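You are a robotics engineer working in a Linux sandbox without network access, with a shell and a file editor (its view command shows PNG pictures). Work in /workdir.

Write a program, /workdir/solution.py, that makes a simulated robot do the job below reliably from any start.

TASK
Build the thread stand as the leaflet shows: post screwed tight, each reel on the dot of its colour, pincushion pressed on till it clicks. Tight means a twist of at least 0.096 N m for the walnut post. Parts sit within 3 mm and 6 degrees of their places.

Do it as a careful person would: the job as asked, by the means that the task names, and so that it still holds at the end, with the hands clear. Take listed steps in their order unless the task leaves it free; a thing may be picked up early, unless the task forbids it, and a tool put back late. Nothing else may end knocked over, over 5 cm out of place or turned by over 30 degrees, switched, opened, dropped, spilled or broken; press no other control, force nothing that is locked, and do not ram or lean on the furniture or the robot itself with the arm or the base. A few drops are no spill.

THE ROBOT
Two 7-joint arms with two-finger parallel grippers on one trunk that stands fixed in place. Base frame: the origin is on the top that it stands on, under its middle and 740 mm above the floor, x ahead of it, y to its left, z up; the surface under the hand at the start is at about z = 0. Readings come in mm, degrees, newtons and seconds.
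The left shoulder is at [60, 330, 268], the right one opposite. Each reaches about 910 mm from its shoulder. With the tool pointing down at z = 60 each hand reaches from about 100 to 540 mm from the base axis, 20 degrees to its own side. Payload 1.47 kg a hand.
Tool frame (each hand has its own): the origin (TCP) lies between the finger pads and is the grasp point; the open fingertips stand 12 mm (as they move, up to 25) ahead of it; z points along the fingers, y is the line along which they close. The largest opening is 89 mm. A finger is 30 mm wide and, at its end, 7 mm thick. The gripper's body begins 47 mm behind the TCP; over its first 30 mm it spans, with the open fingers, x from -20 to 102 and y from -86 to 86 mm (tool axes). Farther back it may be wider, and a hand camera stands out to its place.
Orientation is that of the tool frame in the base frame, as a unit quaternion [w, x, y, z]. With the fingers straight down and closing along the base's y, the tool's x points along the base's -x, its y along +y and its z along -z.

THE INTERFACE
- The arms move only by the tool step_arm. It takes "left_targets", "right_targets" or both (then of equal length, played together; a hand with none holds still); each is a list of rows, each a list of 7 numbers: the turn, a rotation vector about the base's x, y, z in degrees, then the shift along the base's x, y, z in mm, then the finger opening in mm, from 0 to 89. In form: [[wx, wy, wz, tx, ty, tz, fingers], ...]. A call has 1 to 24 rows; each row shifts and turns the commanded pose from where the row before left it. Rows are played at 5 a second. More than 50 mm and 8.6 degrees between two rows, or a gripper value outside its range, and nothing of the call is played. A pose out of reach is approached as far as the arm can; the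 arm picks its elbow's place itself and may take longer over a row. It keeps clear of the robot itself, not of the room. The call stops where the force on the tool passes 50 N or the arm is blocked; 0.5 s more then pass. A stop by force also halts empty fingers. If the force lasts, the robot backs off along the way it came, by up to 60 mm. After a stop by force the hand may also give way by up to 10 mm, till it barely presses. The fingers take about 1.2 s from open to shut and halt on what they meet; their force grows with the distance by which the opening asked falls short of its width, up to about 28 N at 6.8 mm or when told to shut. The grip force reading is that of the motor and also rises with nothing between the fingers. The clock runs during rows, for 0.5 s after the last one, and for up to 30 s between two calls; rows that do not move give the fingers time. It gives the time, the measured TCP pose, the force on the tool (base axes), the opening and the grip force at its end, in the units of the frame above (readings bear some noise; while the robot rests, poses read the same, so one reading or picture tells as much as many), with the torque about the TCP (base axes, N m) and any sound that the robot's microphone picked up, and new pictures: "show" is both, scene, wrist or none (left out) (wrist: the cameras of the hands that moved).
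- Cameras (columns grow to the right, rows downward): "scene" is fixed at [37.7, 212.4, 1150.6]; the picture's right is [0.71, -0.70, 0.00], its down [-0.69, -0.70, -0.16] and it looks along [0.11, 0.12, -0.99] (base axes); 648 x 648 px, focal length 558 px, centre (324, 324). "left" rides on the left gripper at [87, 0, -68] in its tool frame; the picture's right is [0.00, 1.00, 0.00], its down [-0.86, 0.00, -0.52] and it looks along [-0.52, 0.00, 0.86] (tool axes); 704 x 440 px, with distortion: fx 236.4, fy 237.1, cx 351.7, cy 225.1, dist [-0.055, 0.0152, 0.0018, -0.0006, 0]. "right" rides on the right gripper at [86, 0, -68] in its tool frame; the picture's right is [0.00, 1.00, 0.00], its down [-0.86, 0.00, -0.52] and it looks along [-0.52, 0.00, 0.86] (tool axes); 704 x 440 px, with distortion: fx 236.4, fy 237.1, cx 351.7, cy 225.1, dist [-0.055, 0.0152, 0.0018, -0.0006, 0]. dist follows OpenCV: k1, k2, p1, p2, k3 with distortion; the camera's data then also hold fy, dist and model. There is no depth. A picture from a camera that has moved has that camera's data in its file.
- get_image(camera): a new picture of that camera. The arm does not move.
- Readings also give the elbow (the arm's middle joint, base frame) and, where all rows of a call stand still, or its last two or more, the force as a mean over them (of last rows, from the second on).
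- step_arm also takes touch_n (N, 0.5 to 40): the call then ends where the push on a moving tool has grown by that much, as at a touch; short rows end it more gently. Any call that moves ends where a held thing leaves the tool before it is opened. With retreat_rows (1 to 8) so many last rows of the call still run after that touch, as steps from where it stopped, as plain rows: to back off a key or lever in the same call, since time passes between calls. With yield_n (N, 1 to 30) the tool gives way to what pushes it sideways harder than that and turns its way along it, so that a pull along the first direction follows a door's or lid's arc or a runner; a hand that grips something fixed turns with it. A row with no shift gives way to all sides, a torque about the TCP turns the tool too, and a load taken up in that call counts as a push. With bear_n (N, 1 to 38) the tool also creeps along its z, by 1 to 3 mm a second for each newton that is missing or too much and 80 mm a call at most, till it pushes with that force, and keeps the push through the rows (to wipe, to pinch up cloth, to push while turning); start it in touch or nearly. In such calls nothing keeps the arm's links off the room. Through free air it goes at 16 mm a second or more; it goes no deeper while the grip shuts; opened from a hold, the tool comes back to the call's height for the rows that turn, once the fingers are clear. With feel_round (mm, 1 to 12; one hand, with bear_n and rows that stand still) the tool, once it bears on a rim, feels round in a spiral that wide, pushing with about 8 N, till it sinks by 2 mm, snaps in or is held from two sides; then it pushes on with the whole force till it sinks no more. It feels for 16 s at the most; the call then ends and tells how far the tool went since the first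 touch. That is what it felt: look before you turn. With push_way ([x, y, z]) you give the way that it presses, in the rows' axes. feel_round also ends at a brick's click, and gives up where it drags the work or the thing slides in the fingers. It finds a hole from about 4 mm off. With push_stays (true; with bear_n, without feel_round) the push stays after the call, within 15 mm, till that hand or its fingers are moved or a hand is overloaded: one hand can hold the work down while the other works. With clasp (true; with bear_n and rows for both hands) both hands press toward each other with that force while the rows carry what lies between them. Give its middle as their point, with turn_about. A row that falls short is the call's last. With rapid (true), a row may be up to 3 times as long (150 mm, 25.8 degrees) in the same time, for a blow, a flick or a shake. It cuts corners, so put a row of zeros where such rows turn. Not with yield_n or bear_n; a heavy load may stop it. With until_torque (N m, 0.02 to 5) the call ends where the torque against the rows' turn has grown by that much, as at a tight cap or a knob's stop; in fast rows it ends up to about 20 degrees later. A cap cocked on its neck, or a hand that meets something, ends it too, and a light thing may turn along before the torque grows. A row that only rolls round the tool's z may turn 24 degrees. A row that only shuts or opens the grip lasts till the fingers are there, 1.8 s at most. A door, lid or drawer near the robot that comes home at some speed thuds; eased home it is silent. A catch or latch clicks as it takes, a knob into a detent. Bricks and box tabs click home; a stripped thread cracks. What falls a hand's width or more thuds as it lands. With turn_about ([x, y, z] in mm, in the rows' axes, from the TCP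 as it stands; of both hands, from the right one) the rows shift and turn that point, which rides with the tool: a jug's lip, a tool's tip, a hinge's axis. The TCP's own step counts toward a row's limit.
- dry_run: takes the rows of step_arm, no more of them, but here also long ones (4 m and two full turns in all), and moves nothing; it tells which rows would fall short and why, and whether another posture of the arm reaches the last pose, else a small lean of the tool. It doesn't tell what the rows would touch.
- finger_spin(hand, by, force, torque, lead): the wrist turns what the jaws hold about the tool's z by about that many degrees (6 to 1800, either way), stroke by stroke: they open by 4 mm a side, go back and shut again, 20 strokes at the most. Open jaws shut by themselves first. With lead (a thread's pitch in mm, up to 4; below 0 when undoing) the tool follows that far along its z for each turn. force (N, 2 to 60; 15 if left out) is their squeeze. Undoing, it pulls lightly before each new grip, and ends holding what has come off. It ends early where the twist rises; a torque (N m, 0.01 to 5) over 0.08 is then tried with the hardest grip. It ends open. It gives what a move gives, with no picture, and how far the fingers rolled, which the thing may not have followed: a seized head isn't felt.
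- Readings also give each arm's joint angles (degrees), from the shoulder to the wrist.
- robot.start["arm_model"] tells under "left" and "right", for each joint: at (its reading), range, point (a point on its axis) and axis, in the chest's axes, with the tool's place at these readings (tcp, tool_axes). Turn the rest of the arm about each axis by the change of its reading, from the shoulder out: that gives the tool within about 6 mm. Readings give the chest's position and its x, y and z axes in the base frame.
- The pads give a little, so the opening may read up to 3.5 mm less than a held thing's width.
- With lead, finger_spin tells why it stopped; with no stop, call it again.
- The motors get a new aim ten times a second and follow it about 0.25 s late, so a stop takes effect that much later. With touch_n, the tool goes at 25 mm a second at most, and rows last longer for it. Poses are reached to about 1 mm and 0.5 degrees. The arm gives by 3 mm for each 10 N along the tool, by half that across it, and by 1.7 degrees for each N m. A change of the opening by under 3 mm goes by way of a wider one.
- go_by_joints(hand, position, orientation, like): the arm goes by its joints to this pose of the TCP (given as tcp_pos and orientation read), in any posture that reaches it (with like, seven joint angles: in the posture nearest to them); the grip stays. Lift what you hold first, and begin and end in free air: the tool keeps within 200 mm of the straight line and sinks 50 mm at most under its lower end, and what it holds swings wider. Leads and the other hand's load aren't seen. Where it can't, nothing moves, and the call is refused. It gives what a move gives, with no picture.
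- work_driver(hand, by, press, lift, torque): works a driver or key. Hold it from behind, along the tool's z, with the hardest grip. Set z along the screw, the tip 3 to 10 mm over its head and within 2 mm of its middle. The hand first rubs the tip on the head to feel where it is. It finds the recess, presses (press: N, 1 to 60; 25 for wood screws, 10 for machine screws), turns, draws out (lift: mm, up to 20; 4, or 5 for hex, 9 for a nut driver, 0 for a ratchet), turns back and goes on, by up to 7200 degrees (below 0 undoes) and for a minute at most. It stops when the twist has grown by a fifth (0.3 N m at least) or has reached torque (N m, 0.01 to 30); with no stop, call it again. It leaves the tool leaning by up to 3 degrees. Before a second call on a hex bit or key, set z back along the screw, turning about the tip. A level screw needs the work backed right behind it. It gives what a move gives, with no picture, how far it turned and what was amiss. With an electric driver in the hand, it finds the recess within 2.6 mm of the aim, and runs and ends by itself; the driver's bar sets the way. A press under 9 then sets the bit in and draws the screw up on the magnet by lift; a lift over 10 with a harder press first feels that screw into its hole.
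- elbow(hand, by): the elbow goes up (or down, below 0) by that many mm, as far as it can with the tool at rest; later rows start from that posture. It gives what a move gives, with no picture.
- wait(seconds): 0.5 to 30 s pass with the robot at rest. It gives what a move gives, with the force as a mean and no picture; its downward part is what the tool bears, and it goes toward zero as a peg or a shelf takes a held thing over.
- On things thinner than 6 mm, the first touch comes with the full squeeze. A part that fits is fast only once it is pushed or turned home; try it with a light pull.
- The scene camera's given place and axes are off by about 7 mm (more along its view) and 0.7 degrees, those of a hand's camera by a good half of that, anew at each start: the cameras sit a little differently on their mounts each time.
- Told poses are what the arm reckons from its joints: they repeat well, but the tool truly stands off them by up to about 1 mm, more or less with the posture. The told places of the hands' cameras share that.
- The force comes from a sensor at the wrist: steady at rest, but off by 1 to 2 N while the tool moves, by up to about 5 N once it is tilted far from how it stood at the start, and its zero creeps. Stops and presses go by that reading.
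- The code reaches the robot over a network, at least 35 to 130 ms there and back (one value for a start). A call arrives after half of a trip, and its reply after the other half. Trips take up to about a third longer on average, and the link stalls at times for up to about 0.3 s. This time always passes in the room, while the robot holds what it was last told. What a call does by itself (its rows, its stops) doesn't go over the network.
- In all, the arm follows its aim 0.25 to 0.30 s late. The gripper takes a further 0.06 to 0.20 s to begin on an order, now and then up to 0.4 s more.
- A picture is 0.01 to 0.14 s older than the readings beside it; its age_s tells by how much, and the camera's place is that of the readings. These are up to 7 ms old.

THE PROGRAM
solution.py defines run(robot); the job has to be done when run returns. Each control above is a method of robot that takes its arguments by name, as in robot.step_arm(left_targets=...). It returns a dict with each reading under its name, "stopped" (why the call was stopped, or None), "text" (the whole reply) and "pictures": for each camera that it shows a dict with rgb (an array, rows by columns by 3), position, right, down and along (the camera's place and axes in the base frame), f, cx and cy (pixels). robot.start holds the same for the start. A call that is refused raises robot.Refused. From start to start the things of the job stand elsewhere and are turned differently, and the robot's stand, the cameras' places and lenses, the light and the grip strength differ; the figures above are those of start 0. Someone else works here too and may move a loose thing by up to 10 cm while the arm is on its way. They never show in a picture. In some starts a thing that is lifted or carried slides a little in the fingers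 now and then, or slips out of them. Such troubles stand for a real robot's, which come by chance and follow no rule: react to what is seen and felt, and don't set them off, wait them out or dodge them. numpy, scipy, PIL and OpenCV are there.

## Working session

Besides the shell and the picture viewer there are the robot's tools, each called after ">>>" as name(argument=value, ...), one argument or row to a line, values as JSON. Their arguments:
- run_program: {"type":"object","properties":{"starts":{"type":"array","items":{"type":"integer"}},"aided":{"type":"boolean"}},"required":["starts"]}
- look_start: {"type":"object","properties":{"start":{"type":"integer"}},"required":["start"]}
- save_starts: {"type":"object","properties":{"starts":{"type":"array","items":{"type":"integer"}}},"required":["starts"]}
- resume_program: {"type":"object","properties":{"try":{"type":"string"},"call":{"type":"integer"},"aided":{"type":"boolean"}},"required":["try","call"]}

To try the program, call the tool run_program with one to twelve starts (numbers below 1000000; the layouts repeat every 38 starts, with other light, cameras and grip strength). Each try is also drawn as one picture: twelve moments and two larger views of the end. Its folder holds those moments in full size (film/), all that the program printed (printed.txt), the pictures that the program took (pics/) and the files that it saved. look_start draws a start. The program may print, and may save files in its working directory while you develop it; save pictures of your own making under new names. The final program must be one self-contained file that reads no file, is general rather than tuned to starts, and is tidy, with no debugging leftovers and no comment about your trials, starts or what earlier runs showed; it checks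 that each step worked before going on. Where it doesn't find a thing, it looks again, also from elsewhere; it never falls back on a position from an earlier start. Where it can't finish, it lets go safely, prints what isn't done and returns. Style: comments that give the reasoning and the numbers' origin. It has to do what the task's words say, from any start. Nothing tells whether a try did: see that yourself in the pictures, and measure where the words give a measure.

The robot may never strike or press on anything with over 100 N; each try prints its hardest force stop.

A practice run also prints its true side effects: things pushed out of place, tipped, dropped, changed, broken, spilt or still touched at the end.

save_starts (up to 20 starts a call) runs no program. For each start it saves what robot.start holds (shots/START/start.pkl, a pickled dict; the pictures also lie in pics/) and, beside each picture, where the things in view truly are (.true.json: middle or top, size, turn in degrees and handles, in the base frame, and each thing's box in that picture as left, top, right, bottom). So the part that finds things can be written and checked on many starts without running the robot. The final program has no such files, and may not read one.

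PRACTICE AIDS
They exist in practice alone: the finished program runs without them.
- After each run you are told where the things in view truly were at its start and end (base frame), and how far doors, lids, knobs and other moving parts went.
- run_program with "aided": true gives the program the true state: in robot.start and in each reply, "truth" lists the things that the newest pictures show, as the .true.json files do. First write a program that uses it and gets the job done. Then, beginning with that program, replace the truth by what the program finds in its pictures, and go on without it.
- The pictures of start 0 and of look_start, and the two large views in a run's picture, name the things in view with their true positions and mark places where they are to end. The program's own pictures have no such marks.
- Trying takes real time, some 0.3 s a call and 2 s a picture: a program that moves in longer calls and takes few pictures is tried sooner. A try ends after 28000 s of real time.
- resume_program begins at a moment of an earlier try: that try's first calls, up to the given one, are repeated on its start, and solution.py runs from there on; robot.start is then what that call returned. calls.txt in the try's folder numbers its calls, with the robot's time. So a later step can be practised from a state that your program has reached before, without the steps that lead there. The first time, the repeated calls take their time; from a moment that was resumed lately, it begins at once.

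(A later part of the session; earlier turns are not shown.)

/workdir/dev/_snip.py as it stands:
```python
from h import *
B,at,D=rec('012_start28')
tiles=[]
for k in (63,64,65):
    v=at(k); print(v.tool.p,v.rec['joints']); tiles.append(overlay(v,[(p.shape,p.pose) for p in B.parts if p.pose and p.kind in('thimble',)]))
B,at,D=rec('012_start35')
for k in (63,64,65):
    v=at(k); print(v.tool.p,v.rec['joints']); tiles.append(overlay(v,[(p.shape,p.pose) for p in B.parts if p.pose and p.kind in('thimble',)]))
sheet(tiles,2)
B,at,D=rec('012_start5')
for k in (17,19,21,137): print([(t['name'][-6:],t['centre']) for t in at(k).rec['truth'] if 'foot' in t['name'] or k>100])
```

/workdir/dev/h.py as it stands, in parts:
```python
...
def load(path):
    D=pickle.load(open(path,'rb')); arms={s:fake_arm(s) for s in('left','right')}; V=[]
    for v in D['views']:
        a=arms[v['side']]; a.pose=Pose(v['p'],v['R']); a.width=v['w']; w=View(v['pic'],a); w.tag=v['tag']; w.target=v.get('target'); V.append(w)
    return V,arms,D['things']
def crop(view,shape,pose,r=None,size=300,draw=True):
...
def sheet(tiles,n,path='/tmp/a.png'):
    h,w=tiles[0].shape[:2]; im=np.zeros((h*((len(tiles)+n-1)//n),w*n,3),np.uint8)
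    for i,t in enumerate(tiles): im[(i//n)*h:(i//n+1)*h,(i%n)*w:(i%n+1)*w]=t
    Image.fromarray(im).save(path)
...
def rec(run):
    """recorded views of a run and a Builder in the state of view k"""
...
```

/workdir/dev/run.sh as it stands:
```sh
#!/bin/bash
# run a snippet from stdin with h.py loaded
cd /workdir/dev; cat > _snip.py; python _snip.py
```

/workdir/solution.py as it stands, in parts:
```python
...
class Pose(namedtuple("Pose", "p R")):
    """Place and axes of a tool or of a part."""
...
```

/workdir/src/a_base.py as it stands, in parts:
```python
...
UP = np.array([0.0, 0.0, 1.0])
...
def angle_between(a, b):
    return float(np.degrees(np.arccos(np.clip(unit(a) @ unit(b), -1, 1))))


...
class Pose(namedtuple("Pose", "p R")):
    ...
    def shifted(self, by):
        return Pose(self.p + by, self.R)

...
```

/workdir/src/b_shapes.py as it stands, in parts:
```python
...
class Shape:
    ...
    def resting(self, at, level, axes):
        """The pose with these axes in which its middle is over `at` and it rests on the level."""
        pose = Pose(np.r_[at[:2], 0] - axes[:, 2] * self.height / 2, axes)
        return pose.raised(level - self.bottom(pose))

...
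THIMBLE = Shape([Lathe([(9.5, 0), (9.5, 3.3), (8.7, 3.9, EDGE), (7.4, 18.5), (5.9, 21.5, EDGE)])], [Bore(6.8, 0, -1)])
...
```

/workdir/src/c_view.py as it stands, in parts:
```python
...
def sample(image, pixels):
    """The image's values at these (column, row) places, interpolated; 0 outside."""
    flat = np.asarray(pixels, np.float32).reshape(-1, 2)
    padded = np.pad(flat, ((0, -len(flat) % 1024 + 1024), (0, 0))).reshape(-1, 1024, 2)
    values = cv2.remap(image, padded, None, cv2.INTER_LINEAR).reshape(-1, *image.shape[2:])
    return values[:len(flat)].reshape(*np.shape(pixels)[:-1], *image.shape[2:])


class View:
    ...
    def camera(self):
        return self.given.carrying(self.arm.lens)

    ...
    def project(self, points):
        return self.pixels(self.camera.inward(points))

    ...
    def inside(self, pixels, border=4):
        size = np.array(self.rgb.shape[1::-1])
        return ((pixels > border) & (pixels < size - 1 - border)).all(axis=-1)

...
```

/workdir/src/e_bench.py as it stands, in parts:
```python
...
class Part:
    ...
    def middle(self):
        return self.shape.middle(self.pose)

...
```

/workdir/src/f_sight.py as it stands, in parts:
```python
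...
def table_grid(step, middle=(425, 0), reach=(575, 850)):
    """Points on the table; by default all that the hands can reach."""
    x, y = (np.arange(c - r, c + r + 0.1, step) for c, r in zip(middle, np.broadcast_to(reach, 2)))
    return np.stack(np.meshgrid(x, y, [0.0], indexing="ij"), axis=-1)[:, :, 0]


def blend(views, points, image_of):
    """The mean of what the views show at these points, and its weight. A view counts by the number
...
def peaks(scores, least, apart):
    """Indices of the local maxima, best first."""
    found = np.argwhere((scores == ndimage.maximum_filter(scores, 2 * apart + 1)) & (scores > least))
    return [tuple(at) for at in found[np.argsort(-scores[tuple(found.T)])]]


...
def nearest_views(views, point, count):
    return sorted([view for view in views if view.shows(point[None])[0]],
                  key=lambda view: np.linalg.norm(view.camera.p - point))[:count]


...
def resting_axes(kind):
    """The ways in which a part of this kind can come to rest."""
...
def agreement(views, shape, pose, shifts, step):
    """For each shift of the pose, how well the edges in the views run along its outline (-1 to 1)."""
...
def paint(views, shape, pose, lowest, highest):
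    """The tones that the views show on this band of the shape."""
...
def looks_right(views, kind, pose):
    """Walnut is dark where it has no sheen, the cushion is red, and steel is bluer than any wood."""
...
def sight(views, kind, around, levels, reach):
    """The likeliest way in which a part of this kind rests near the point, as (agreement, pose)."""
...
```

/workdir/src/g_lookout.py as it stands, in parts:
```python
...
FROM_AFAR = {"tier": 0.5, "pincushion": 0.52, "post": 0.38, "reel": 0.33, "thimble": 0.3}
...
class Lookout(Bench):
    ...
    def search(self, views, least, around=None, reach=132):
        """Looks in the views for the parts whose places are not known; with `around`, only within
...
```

View /workdir/runs/012_start28/film.png

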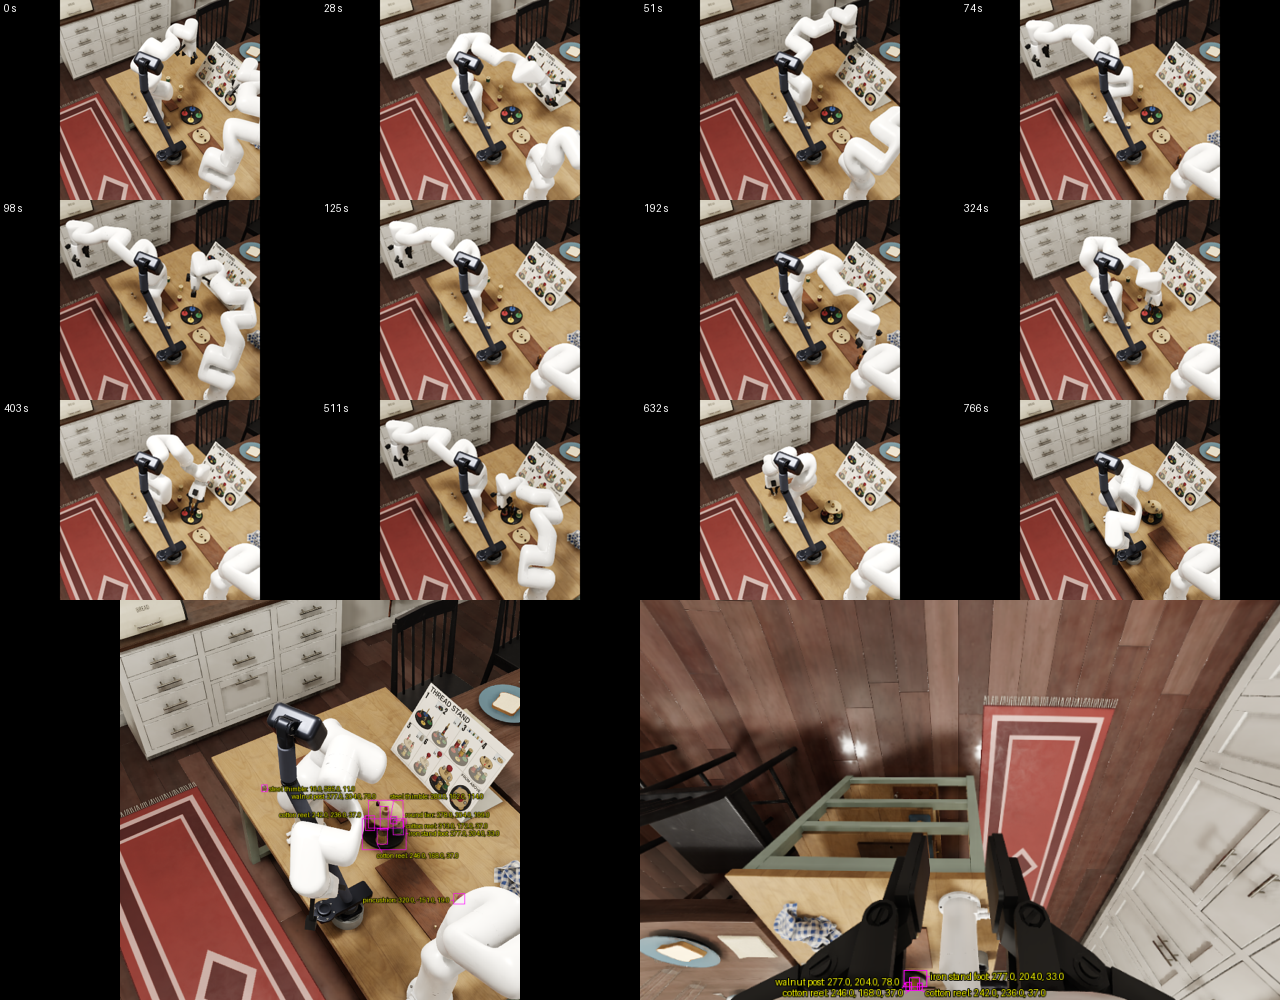

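View /workdir/runs/012_start5/film.png

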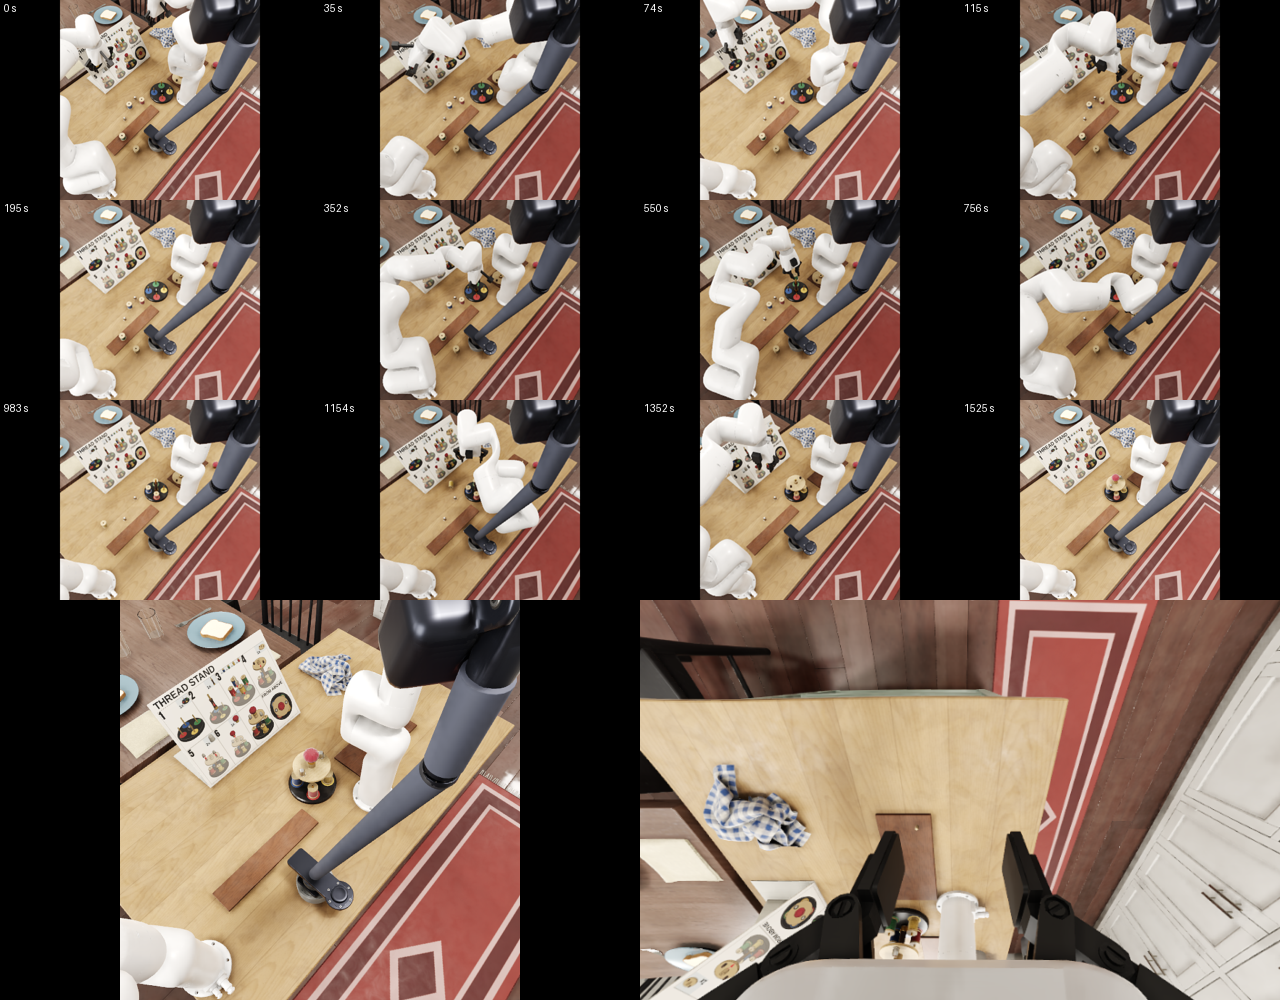

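```bash
cd /workdir; cat > /tmp/s.py <<'E'
from h import *
for s in range(38):
    try: st=pickle.load(open(f'/workdir/shots/{s}/start.pkl','rb'))
    except Exception as e: print(s,e); continue
    print(s,np.array(st['pictures']['scene']['position']),np.array(st['pictures']['scene']['along']),end=' | ' if s%2==0 else '\n')
E
dev/run.sh < /tmp/s.py
```

```text
0 [  37.7  212.4 1150.6] [ 0.11  0.12 -0.99] | 1 [-120.9  143.1 1491.6] [ 0.26  0.09 -0.96]
2 [ 998.8 -375.1  950.6] [-0.51  0.25 -0.82] | 3 [ -94.2  343.4 1469.8] [ 0.13 -0.05 -0.99]
4 [1192.8 -443.   727.6] [-0.7   0.33 -0.63] | 5 [-190.7  186.5  947. ] [ 0.33 -0.36 -0.87]
6 [  13.6  301.7 1144.7] [ 0.21 -0.13 -0.97] | 7 [-183.2 -256.6  877.2] [ 0.3   0.53 -0.8 ]
8 [-405.6 1140.9  950. ] [ 0.46 -0.63 -0.63] | 9 [  58.6 1018.6  688.8] [ 0.16 -0.73 -0.67]
10 [-501.4  931.8  350.6] [ 0.7  -0.66 -0.28] | 11 [  -4.   391.4 1165.1] [ 0.1  -0.07 -0.99]
12 [-764.2 -899.8 1212. ] [ 0.5   0.63 -0.6 ] | 13 [ -51.7  -57.4 1145.2] [ 0.12  0.25 -0.96]
14 [-121.8  -14.1 1116.5] [ 0.2  -0.03 -0.98] | 15 [1408.2 -440.9  984.7] [-0.67  0.27 -0.69]
16 [-105.6  226.8 1535. ] [ 0.18  0.1  -0.98] | 17 [  22.1 1170.   329.9] [ 0.2  -0.95 -0.24]
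18 [ -79.3  -13.3 1065. ] [ 0.29  0.29 -0.91] | 19 [-98.1  28.4 782. ] [ 0.43  0.2  -0.88]
20 [  33.4 1158.5  407.7] [ 0.26 -0.89 -0.37] | 21 [-428.7  945.4  688.8] [ 0.59 -0.54 -0.6 ]
22 [1075.8 -645.5 1080.3] [-0.46  0.47 -0.76] | 23 [-292.8  970.1  652.9] [ 0.46 -0.68 -0.57]
24 [-124.   -71.7 1082.6] [ 0.22  0.28 -0.94] | 25 [-305.9   95.3 1430.3] [ 0.24 -0.2  -0.95]
26 [-408.6 1035.9  431.7] [ 0.65 -0.67 -0.36] | 27 [  19.   571.4 1082.8] [ 0.17 -0.19 -0.97]
28 [-466.9 -661.5 1516.3] [ 0.33  0.55 -0.77] | 29 [  42.7   46.8 1119.3] [ 0.04  0.2  -0.98]
30 [-115.   575.2 1431.6] [ 0.22 -0.17 -0.96] | 31 [-804.  1356.5 1064.7] [ 0.56 -0.62 -0.54]
32 [-454.5 1017.7  443.4] [ 0.63 -0.68 -0.38] | 33 [  -7.    10.8 1128.8] [ 0.05  0.22 -0.98]
34 [  29.7  254.7 1126. ] [ 0.07  0.07 -1.  ] | 35 [ -59.1 -394.3  857. ] [ 0.46  0.34 -0.82]
36 [-317.3 -363.3 1105.8] [ 0.61  0.11 -0.79] | 37 [-747.9 1822.6 1414.7] [ 0.43 -0.69 -0.59]
```

```bash
cd /workdir; cat > /tmp/s.py <<'E'
from h import *
tiles=[]
for run in ('012_start28','012_start5','012_start35'):
    B,at,D=rec(run); n=0
    for k in range(len(D['views'])):
        v=at(k,False)
        pts=np.array([[0,0,z] for z in (0,100,200,300)],float)
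        if v.inside(v.project(pts),20).all() and (sample(v.clear,v.project(pts))>0).sum()>=3 and n<2 and k>2*n:
            im=v.rgb.copy()
            for z in range(0,700,50):
                for dx in (0,):
                    q=v.project(np.array([dx,0,z],float)); cv2.circle(im,(int(q[0]),int(q[1])),2,(0,255,255),-1)
            cv2.putText(im,f'{run} {k} cam {v.camera.p.round()}',(5,15),0,.5,(255,255,0)); tiles.append(im); n+=1
print(len(tiles)); sheet(tiles[:6],2)
E
dev/run.sh < /tmp/s.py
```

```text
5
```

View /tmp/a.png

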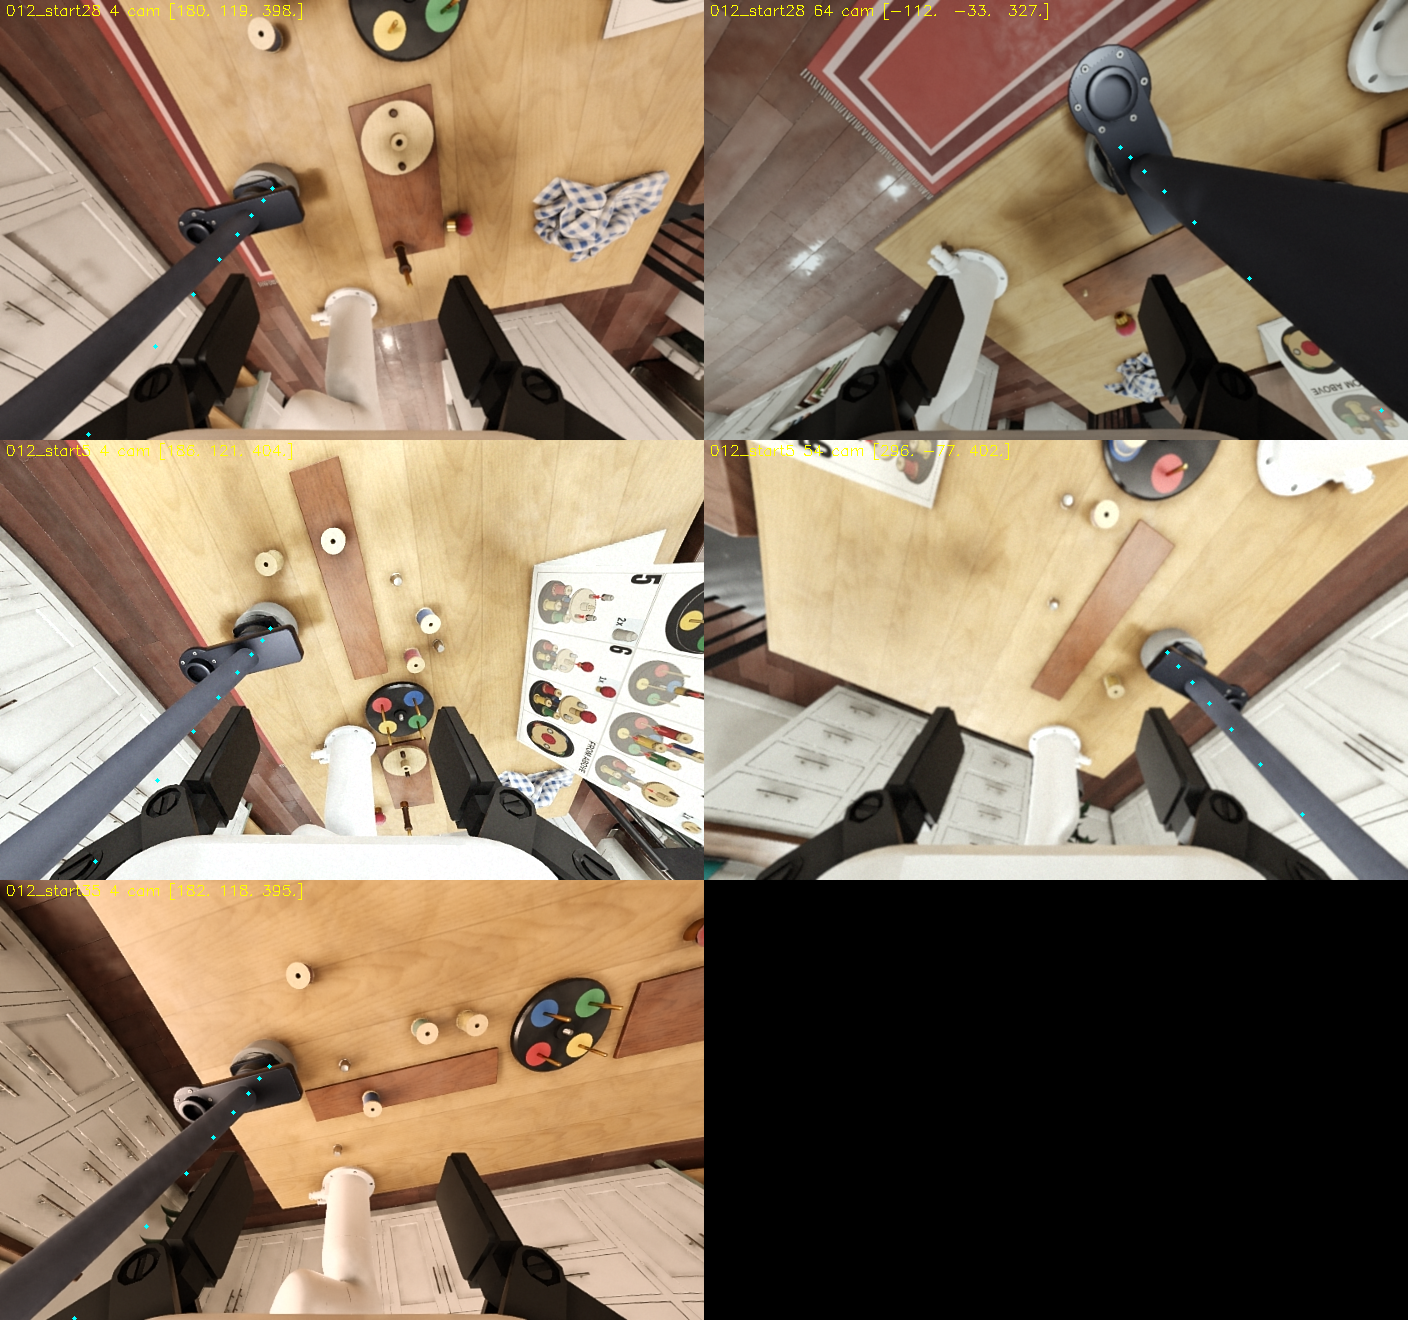

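```bash
cd /workdir; grep -n -E 'found|cal |swings' runs/012_start28/log.txt | cut -c1-120 | head -20; cat > /tmp/s.py <<'E'
from h import *
B,at,D=rec('012_start28')
n=next(k for k,v in enumerate(D['views']) if v['parts'][0][0])
print(n); V=[at(k,False) for k in range(n)]
grid=table_grid(4)
tex,w=blend(V,grid+22*UP,lambda v:v.texture)
t=cv2.GaussianBlur(tex[...,1],(0,0),1.5)
top=cKDTree(B.top)
S=[(grid[c],t[c]) for c in peaks(t,.22,4) if top.query(grid[c])[0]<4]
for s in S: print(s[0][:2],round(float(s[1]),2),end='; ')
rgb,_=blend(V,grid+10*UP,lambda v:v.rgb.astype(np.float32))
im=rgb.clip(0,255).astype(np.uint8); im2=np.dstack([(t*400).clip(0,255).astype(np.uint8)]*3)
m=(top.query(grid.reshape(-1,3))[0]<1).reshape(t.shape); im2[~m]=im2[~m]//2+np.uint8([60,0,0])
Image.fromarray(cv2.resize(np.vstack([im[:220],im2[:220]]),None,fx=3,fy=3)[::-1,::-1]).save('/tmp/a.png')
E
dev/run.sh < /tmp/s.py
```

```text
1:54s #50 v7 swings 125 90 [275.2 208.7 0.0]
2:110s #94 v17 cal right 5 0.86 [275.6 203.7 0.0] [0.6 0.2 0.7] [0.1 0.2 -0.4]
3:150s #120 v22 cal left 5 0.85 [276.0 204.4 0.0] [2.1 -1.9 0.9] [-0.0 0.2 0.3]
4:150s #120 v22 found tier 0.89 [230.5 29.9 22.1] 0.00 [0.0 0.0 0.0 0.0]
5:150s #120 v22 found pincushion 0.62 [319.8 -151.3 19.8] 70.26 [0.0 0.0 0.0 0.0]
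6:150s #120 v22 found post 0.66 [200.9 -175.4 65.2] 0.00 [0.0 0.0 0.0 0.0]
7:150s #120 v22 found green reel 1.07 [279.7 361.1 20.6] 0.00 [-50.2 -7.0 50.2 7.0]
8:150s #120 v22 found blue reel 1.05 [89.0 203.2 22.4] 0.00 [-6.2 29.7 6.2 -29.7]
9:150s #120 v22 found red reel 1.03 [309.3 563.9 21.5] 0.00 [35.2 3.6 -35.2 -3.6]
10:150s #120 v22 found yellow reel 0.92 [343.6 439.8 21.1] 0.00 [9.6 -24.8 -9.6 24.8]
11:150s #120 v22 found thimble 0.61 [17.9 544.4 9.8] 0.00 [0.0 0.0 0.0 0.0]
12:150s #120 v22 found thimble 0.34 [-39.6 -84.0 8.2] 96.25 [0.0 0.0 0.0 0.0]
277:662s #463 v62 straighten the robot refused go_by_joints: it found no way there; nothing moved
295:674s #481 v64 found thimble 0.46 [-90.7 -10.5 8.5] 98.75 [0.0 0.0 0.0 0.0]
296:703s #492 v64 straighten the robot refused go_by_joints: it found no way there; nothing moved
360:734s #546 v64 straighten the robot refused go_by_joints: it found no way there; nothing moved
390:743s #570 v65 straighten the robot refused go_by_joints: it found no way there; nothing moved
391:743s #571 v65 straighten the robot refused go_by_joints: it found no way there; nothing moved
397:746s #578 v65 straighten the robot refused go_by_joints: it found no way there; nothing moved
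398:746s #579 v65 straighten the robot refused go_by_joints: it found no way there; nothing moved
23
[ 306. -138.] 0.57; [ 206. -174.] 0.56; [230. -14.] 0.56; [ 26. 550.] 0.54; [-62.  -2.] 0.54; [310. 558.] 0.53; [-10. 346.] 0.53; [ 18. 582.] 0.5; [230.  70.] 0.49; [734. 626.] 0.47; [358. 438.] 0.47; [230.  26.] 0.46; [ 738. -426.] 0.45; [ -38. -330.] 0.44; [102. 202.] 0.44; [314. 238.] 0.42; [278. 202.] 0.42; [  -2. -302.] 0.42; [250. 238.] 0.4; [ -46. -442.] 0.4; [318. 170.] 0.39; [-94. 694.] 0.38; [-94. 726.] 0.38; [286. 350.] 0.37; [-66. 838.] 0.37; [ 82. 850.] 0.35; [-22. 838.] 0.35; [254. 170.] 0.35; [730. 566.] 0.34; [  78. -414.] 0.33; [  86. -442.] 0.3; [134. 850.] 0.29; [102. 382.] 0.29; [386. 850.] 0.29; [610. 850.] 0.28; [ 738. -238.] 0.28; [518. 850.] 0.28; [ 142. -358.] 0.28; [ -6. -58.] 0.27; [238. 302.] 0.27; [182. 306.] 0.27; [ 642. -446.] 0.26; [582. 850.] 0.25; [702. 838.] 0.25; [446. 850.] 0.23; [ 94. 274.] 0.23; [ 38. 270.] 0.23; [82.  2.] 0.23; [ 30. -54.] 0.23; [-46. -94.] 0.23; [  34. -390.] 0.23; [190. 850.] 0.22; [ 226. -434.] 0.22; [ 194. -430.] 0.22; 
```

View /tmp/a.png

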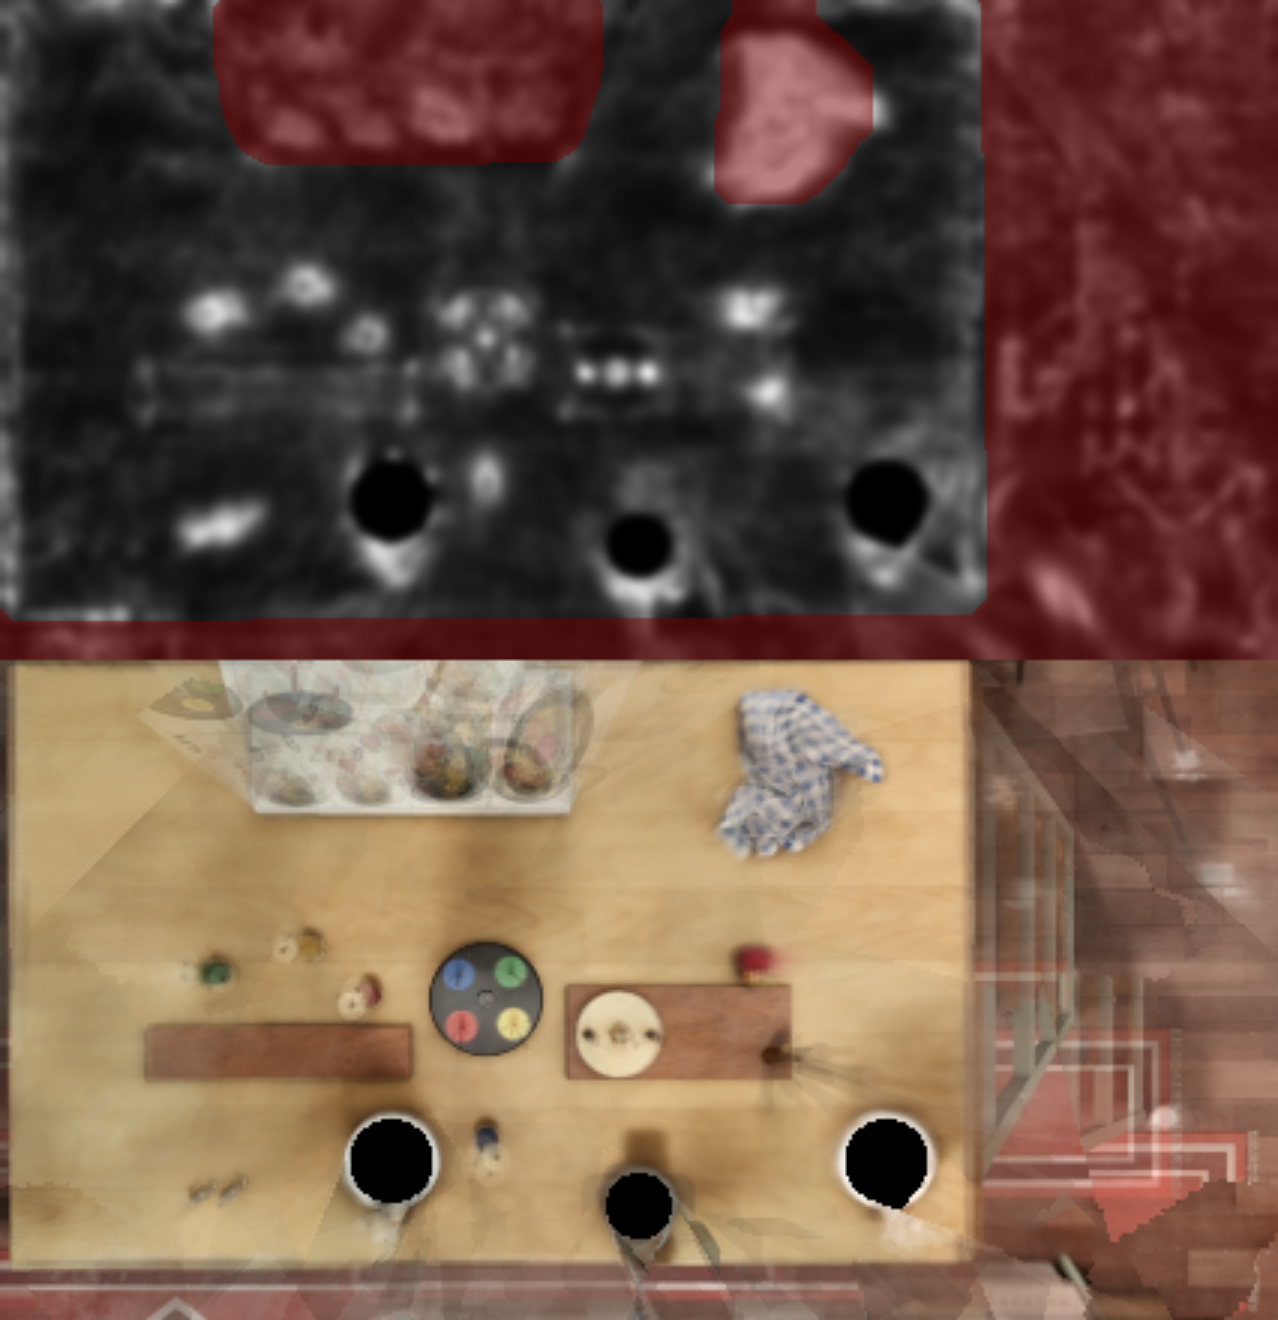

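```bash
cd /workdir; cat > /tmp/s.py <<'E'
from h import *
B,at,D=rec('012_start28')
V=[at(k,False) for k in range(23)]
tiles=[]
for seed in ([26,550,0],[18,582,0],[-46,-94,0]):
    seed=np.array(seed,float); near=nearest_views(V,seed+20*UP,3)
    print([ (V.index(v),int(np.linalg.norm(v.camera.p-seed))) for v in nearest_views(V,seed+20*UP,6)])
    sc,pose=sight(near,'thimble',seed,[0],27); print(sc,pose and (THIMBLE.middle(pose),angle_between(pose.axis,UP)))
    shifts=table_grid(3,(0,0),27).reshape(-1,3)
    g=[]
    for axes in resting_axes('thimble'):
        p=THIMBLE.resting(seed,0,axes); s=agreement(near,THIMBLE,p,shifts,3); p=p.shifted(shifts[s.argmax()]); g.append((round(s.max(),2),THIMBLE.middle(p).round(),int(angle_between(p.axis,UP)),looks_right(near,'thimble',p),round(np.percentile(paint(near,THIMBLE,p,0,75)[:,2],90),2)))
    print(g[0],sorted(g,key=lambda q:-q[0])[:3])
    p=THIMBLE.resting(g[0][1],0,np.eye(3))
    tiles+=[crop(v,THIMBLE,p,r=35) for v in near]
sheet(tiles,3)
E
dev/run.sh < /tmp/s.py
```

```text
[(10, 468), (14, 518), (18, 546), (8, 550), (13, 604), (20, 604)]
0.4847685148641487 (array([ 17.06, 544.48,  10.11]), 1.1737447080919157e-05)
(np.float64(0.47), array([ 17., 544.,  11.]), 0, np.True_, np.float64(0.21)) [(np.float64(0.47), array([ 17., 544.,  11.]), 0, np.True_, np.float64(0.21)), (np.float64(0.34), array([ 17., 544.,  11.]), 180, np.True_, np.float64(0.19)), (np.float64(0.31), array([ 17., 544.,   8.]), 98, np.True_, np.float64(0.23))]
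[(10, 451), (14, 543), (8, 550), (18, 572), (13, 629), (20, 630)]
0.5646865592621162 (array([ 13.56, 585.53,   9.55]), 1.463916852406315e-05)
(np.float64(0.54), array([ 15., 585.,  11.]), 0, np.True_, np.float64(0.25)) [(np.float64(0.54), array([ 15., 585.,  11.]), 0, np.True_, np.float64(0.25)), (np.float64(0.41), array([ 15., 585.,  11.]), 180, np.True_, np.float64(0.17)), (np.float64(0.32), array([ 15., 588.,   8.]), 98, np.True_, np.float64(0.15))]
[(0, 456), (13, 562), (20, 571), (2, 747), (11, 815), (10, 962)]
0.3389134538822347 (array([-39.57, -84.  ,   8.15]), 96.24824059821525)
(np.float64(0.22), array([-43., -88.,  11.]), 0, np.True_, np.float64(0.47)) [(np.float64(0.3), array([-40., -85.,   8.]), 98, np.True_, np.float64(0.38)), (np.float64(0.24), array([-37., -85.,   8.]), 98, np.True_, np.float64(0.31)), (np.float64(0.23), array([-37., -82.,   8.]), 98, np.True_, np.float64(0.38))]
```

View /tmp/a.png

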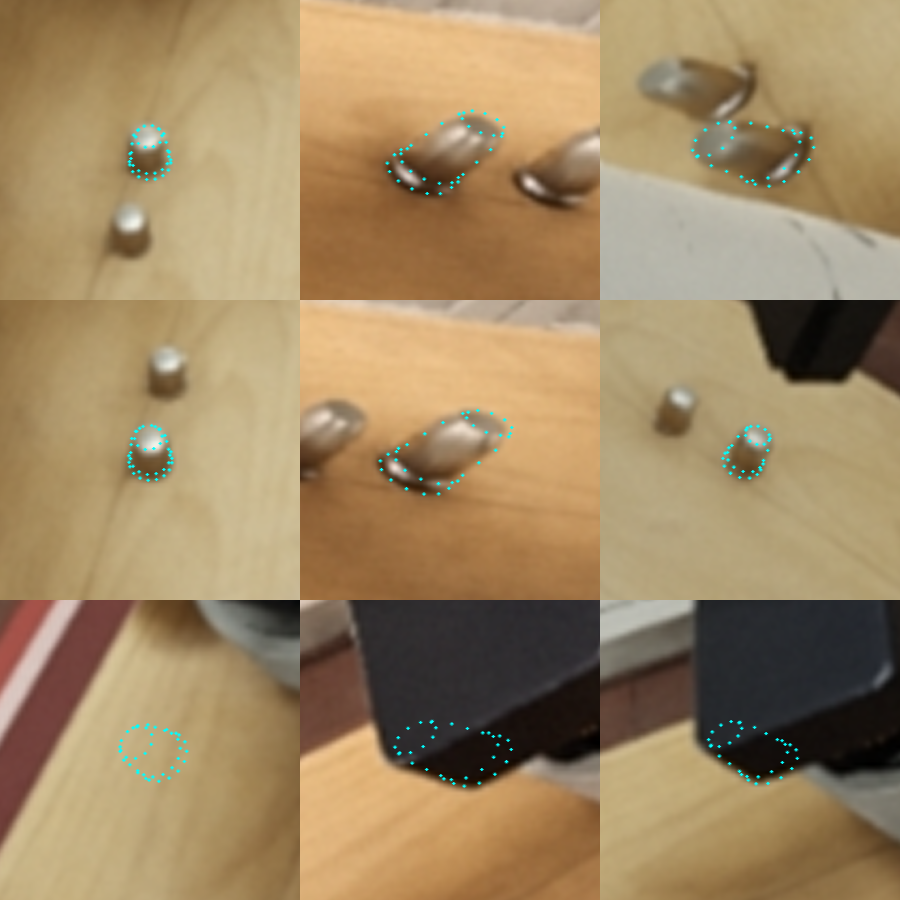

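```bash
cd /workdir; cat > /tmp/s.py <<'E'
from h import *
B,at,D=rec('012_start28')
V=[at(k,False) for k in range(23)]
B.foot.pose=Pose(*D['views'][23]['parts'][0][0])
B.search(V,FROM_AFAR)
print([ (v['side'],v['lens'][0]) for v in D['views'][20:25]], [a.lens.p for a in B.arms])
E
dev/run.sh < /tmp/s.py; diff <(sed -n '/def search/,/def name_reels/p' runs/012_start28/solution.py) <(sed -n '/def search/,/def name_reels/p' src/g_lookout.py)
```

```text
found tier 0.89 [230.5 29.9 22.1] 0.00 [0.0 0.0 0.0 0.0]
found pincushion 0.62 [319.8 -151.3 19.8] 70.26 [0.0 0.0 0.0 0.0]
found post 0.66 [200.9 -175.4 65.2] 0.00 [0.0 0.0 0.0 0.0]
found green reel 1.07 [279.7 361.1 20.6] 0.00 [-50.2 -7.0 50.2 7.0]
found blue reel 1.05 [89.0 203.2 22.4] 0.00 [-6.2 29.7 6.2 -29.7]
found red reel 1.03 [309.3 563.9 21.5] 0.00 [34.7 3.4 -34.7 -3.4]
found yellow reel 0.92 [343.6 439.8 21.1] 0.00 [9.6 -24.8 -9.6 24.8]
found thimble 0.62 [13.6 585.5 9.6] 0.00 [0.0 0.0 0.0 0.0]
found thimble 0.54 [17.1 544.5 10.1] 0.00 [0.0 0.0 0.0 0.0]
[('left', array([0., 0., 0.])), ('left', array([0., 0., 0.])), ('left', array([0., 0., 0.])), ('left', array([ 2.06, -1.88,  0.94])), ('left', array([ 2.06, -1.88,  0.94]))] [array([ 2.06, -1.88,  0.94]), array([0.57, 0.18, 0.69])]
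```

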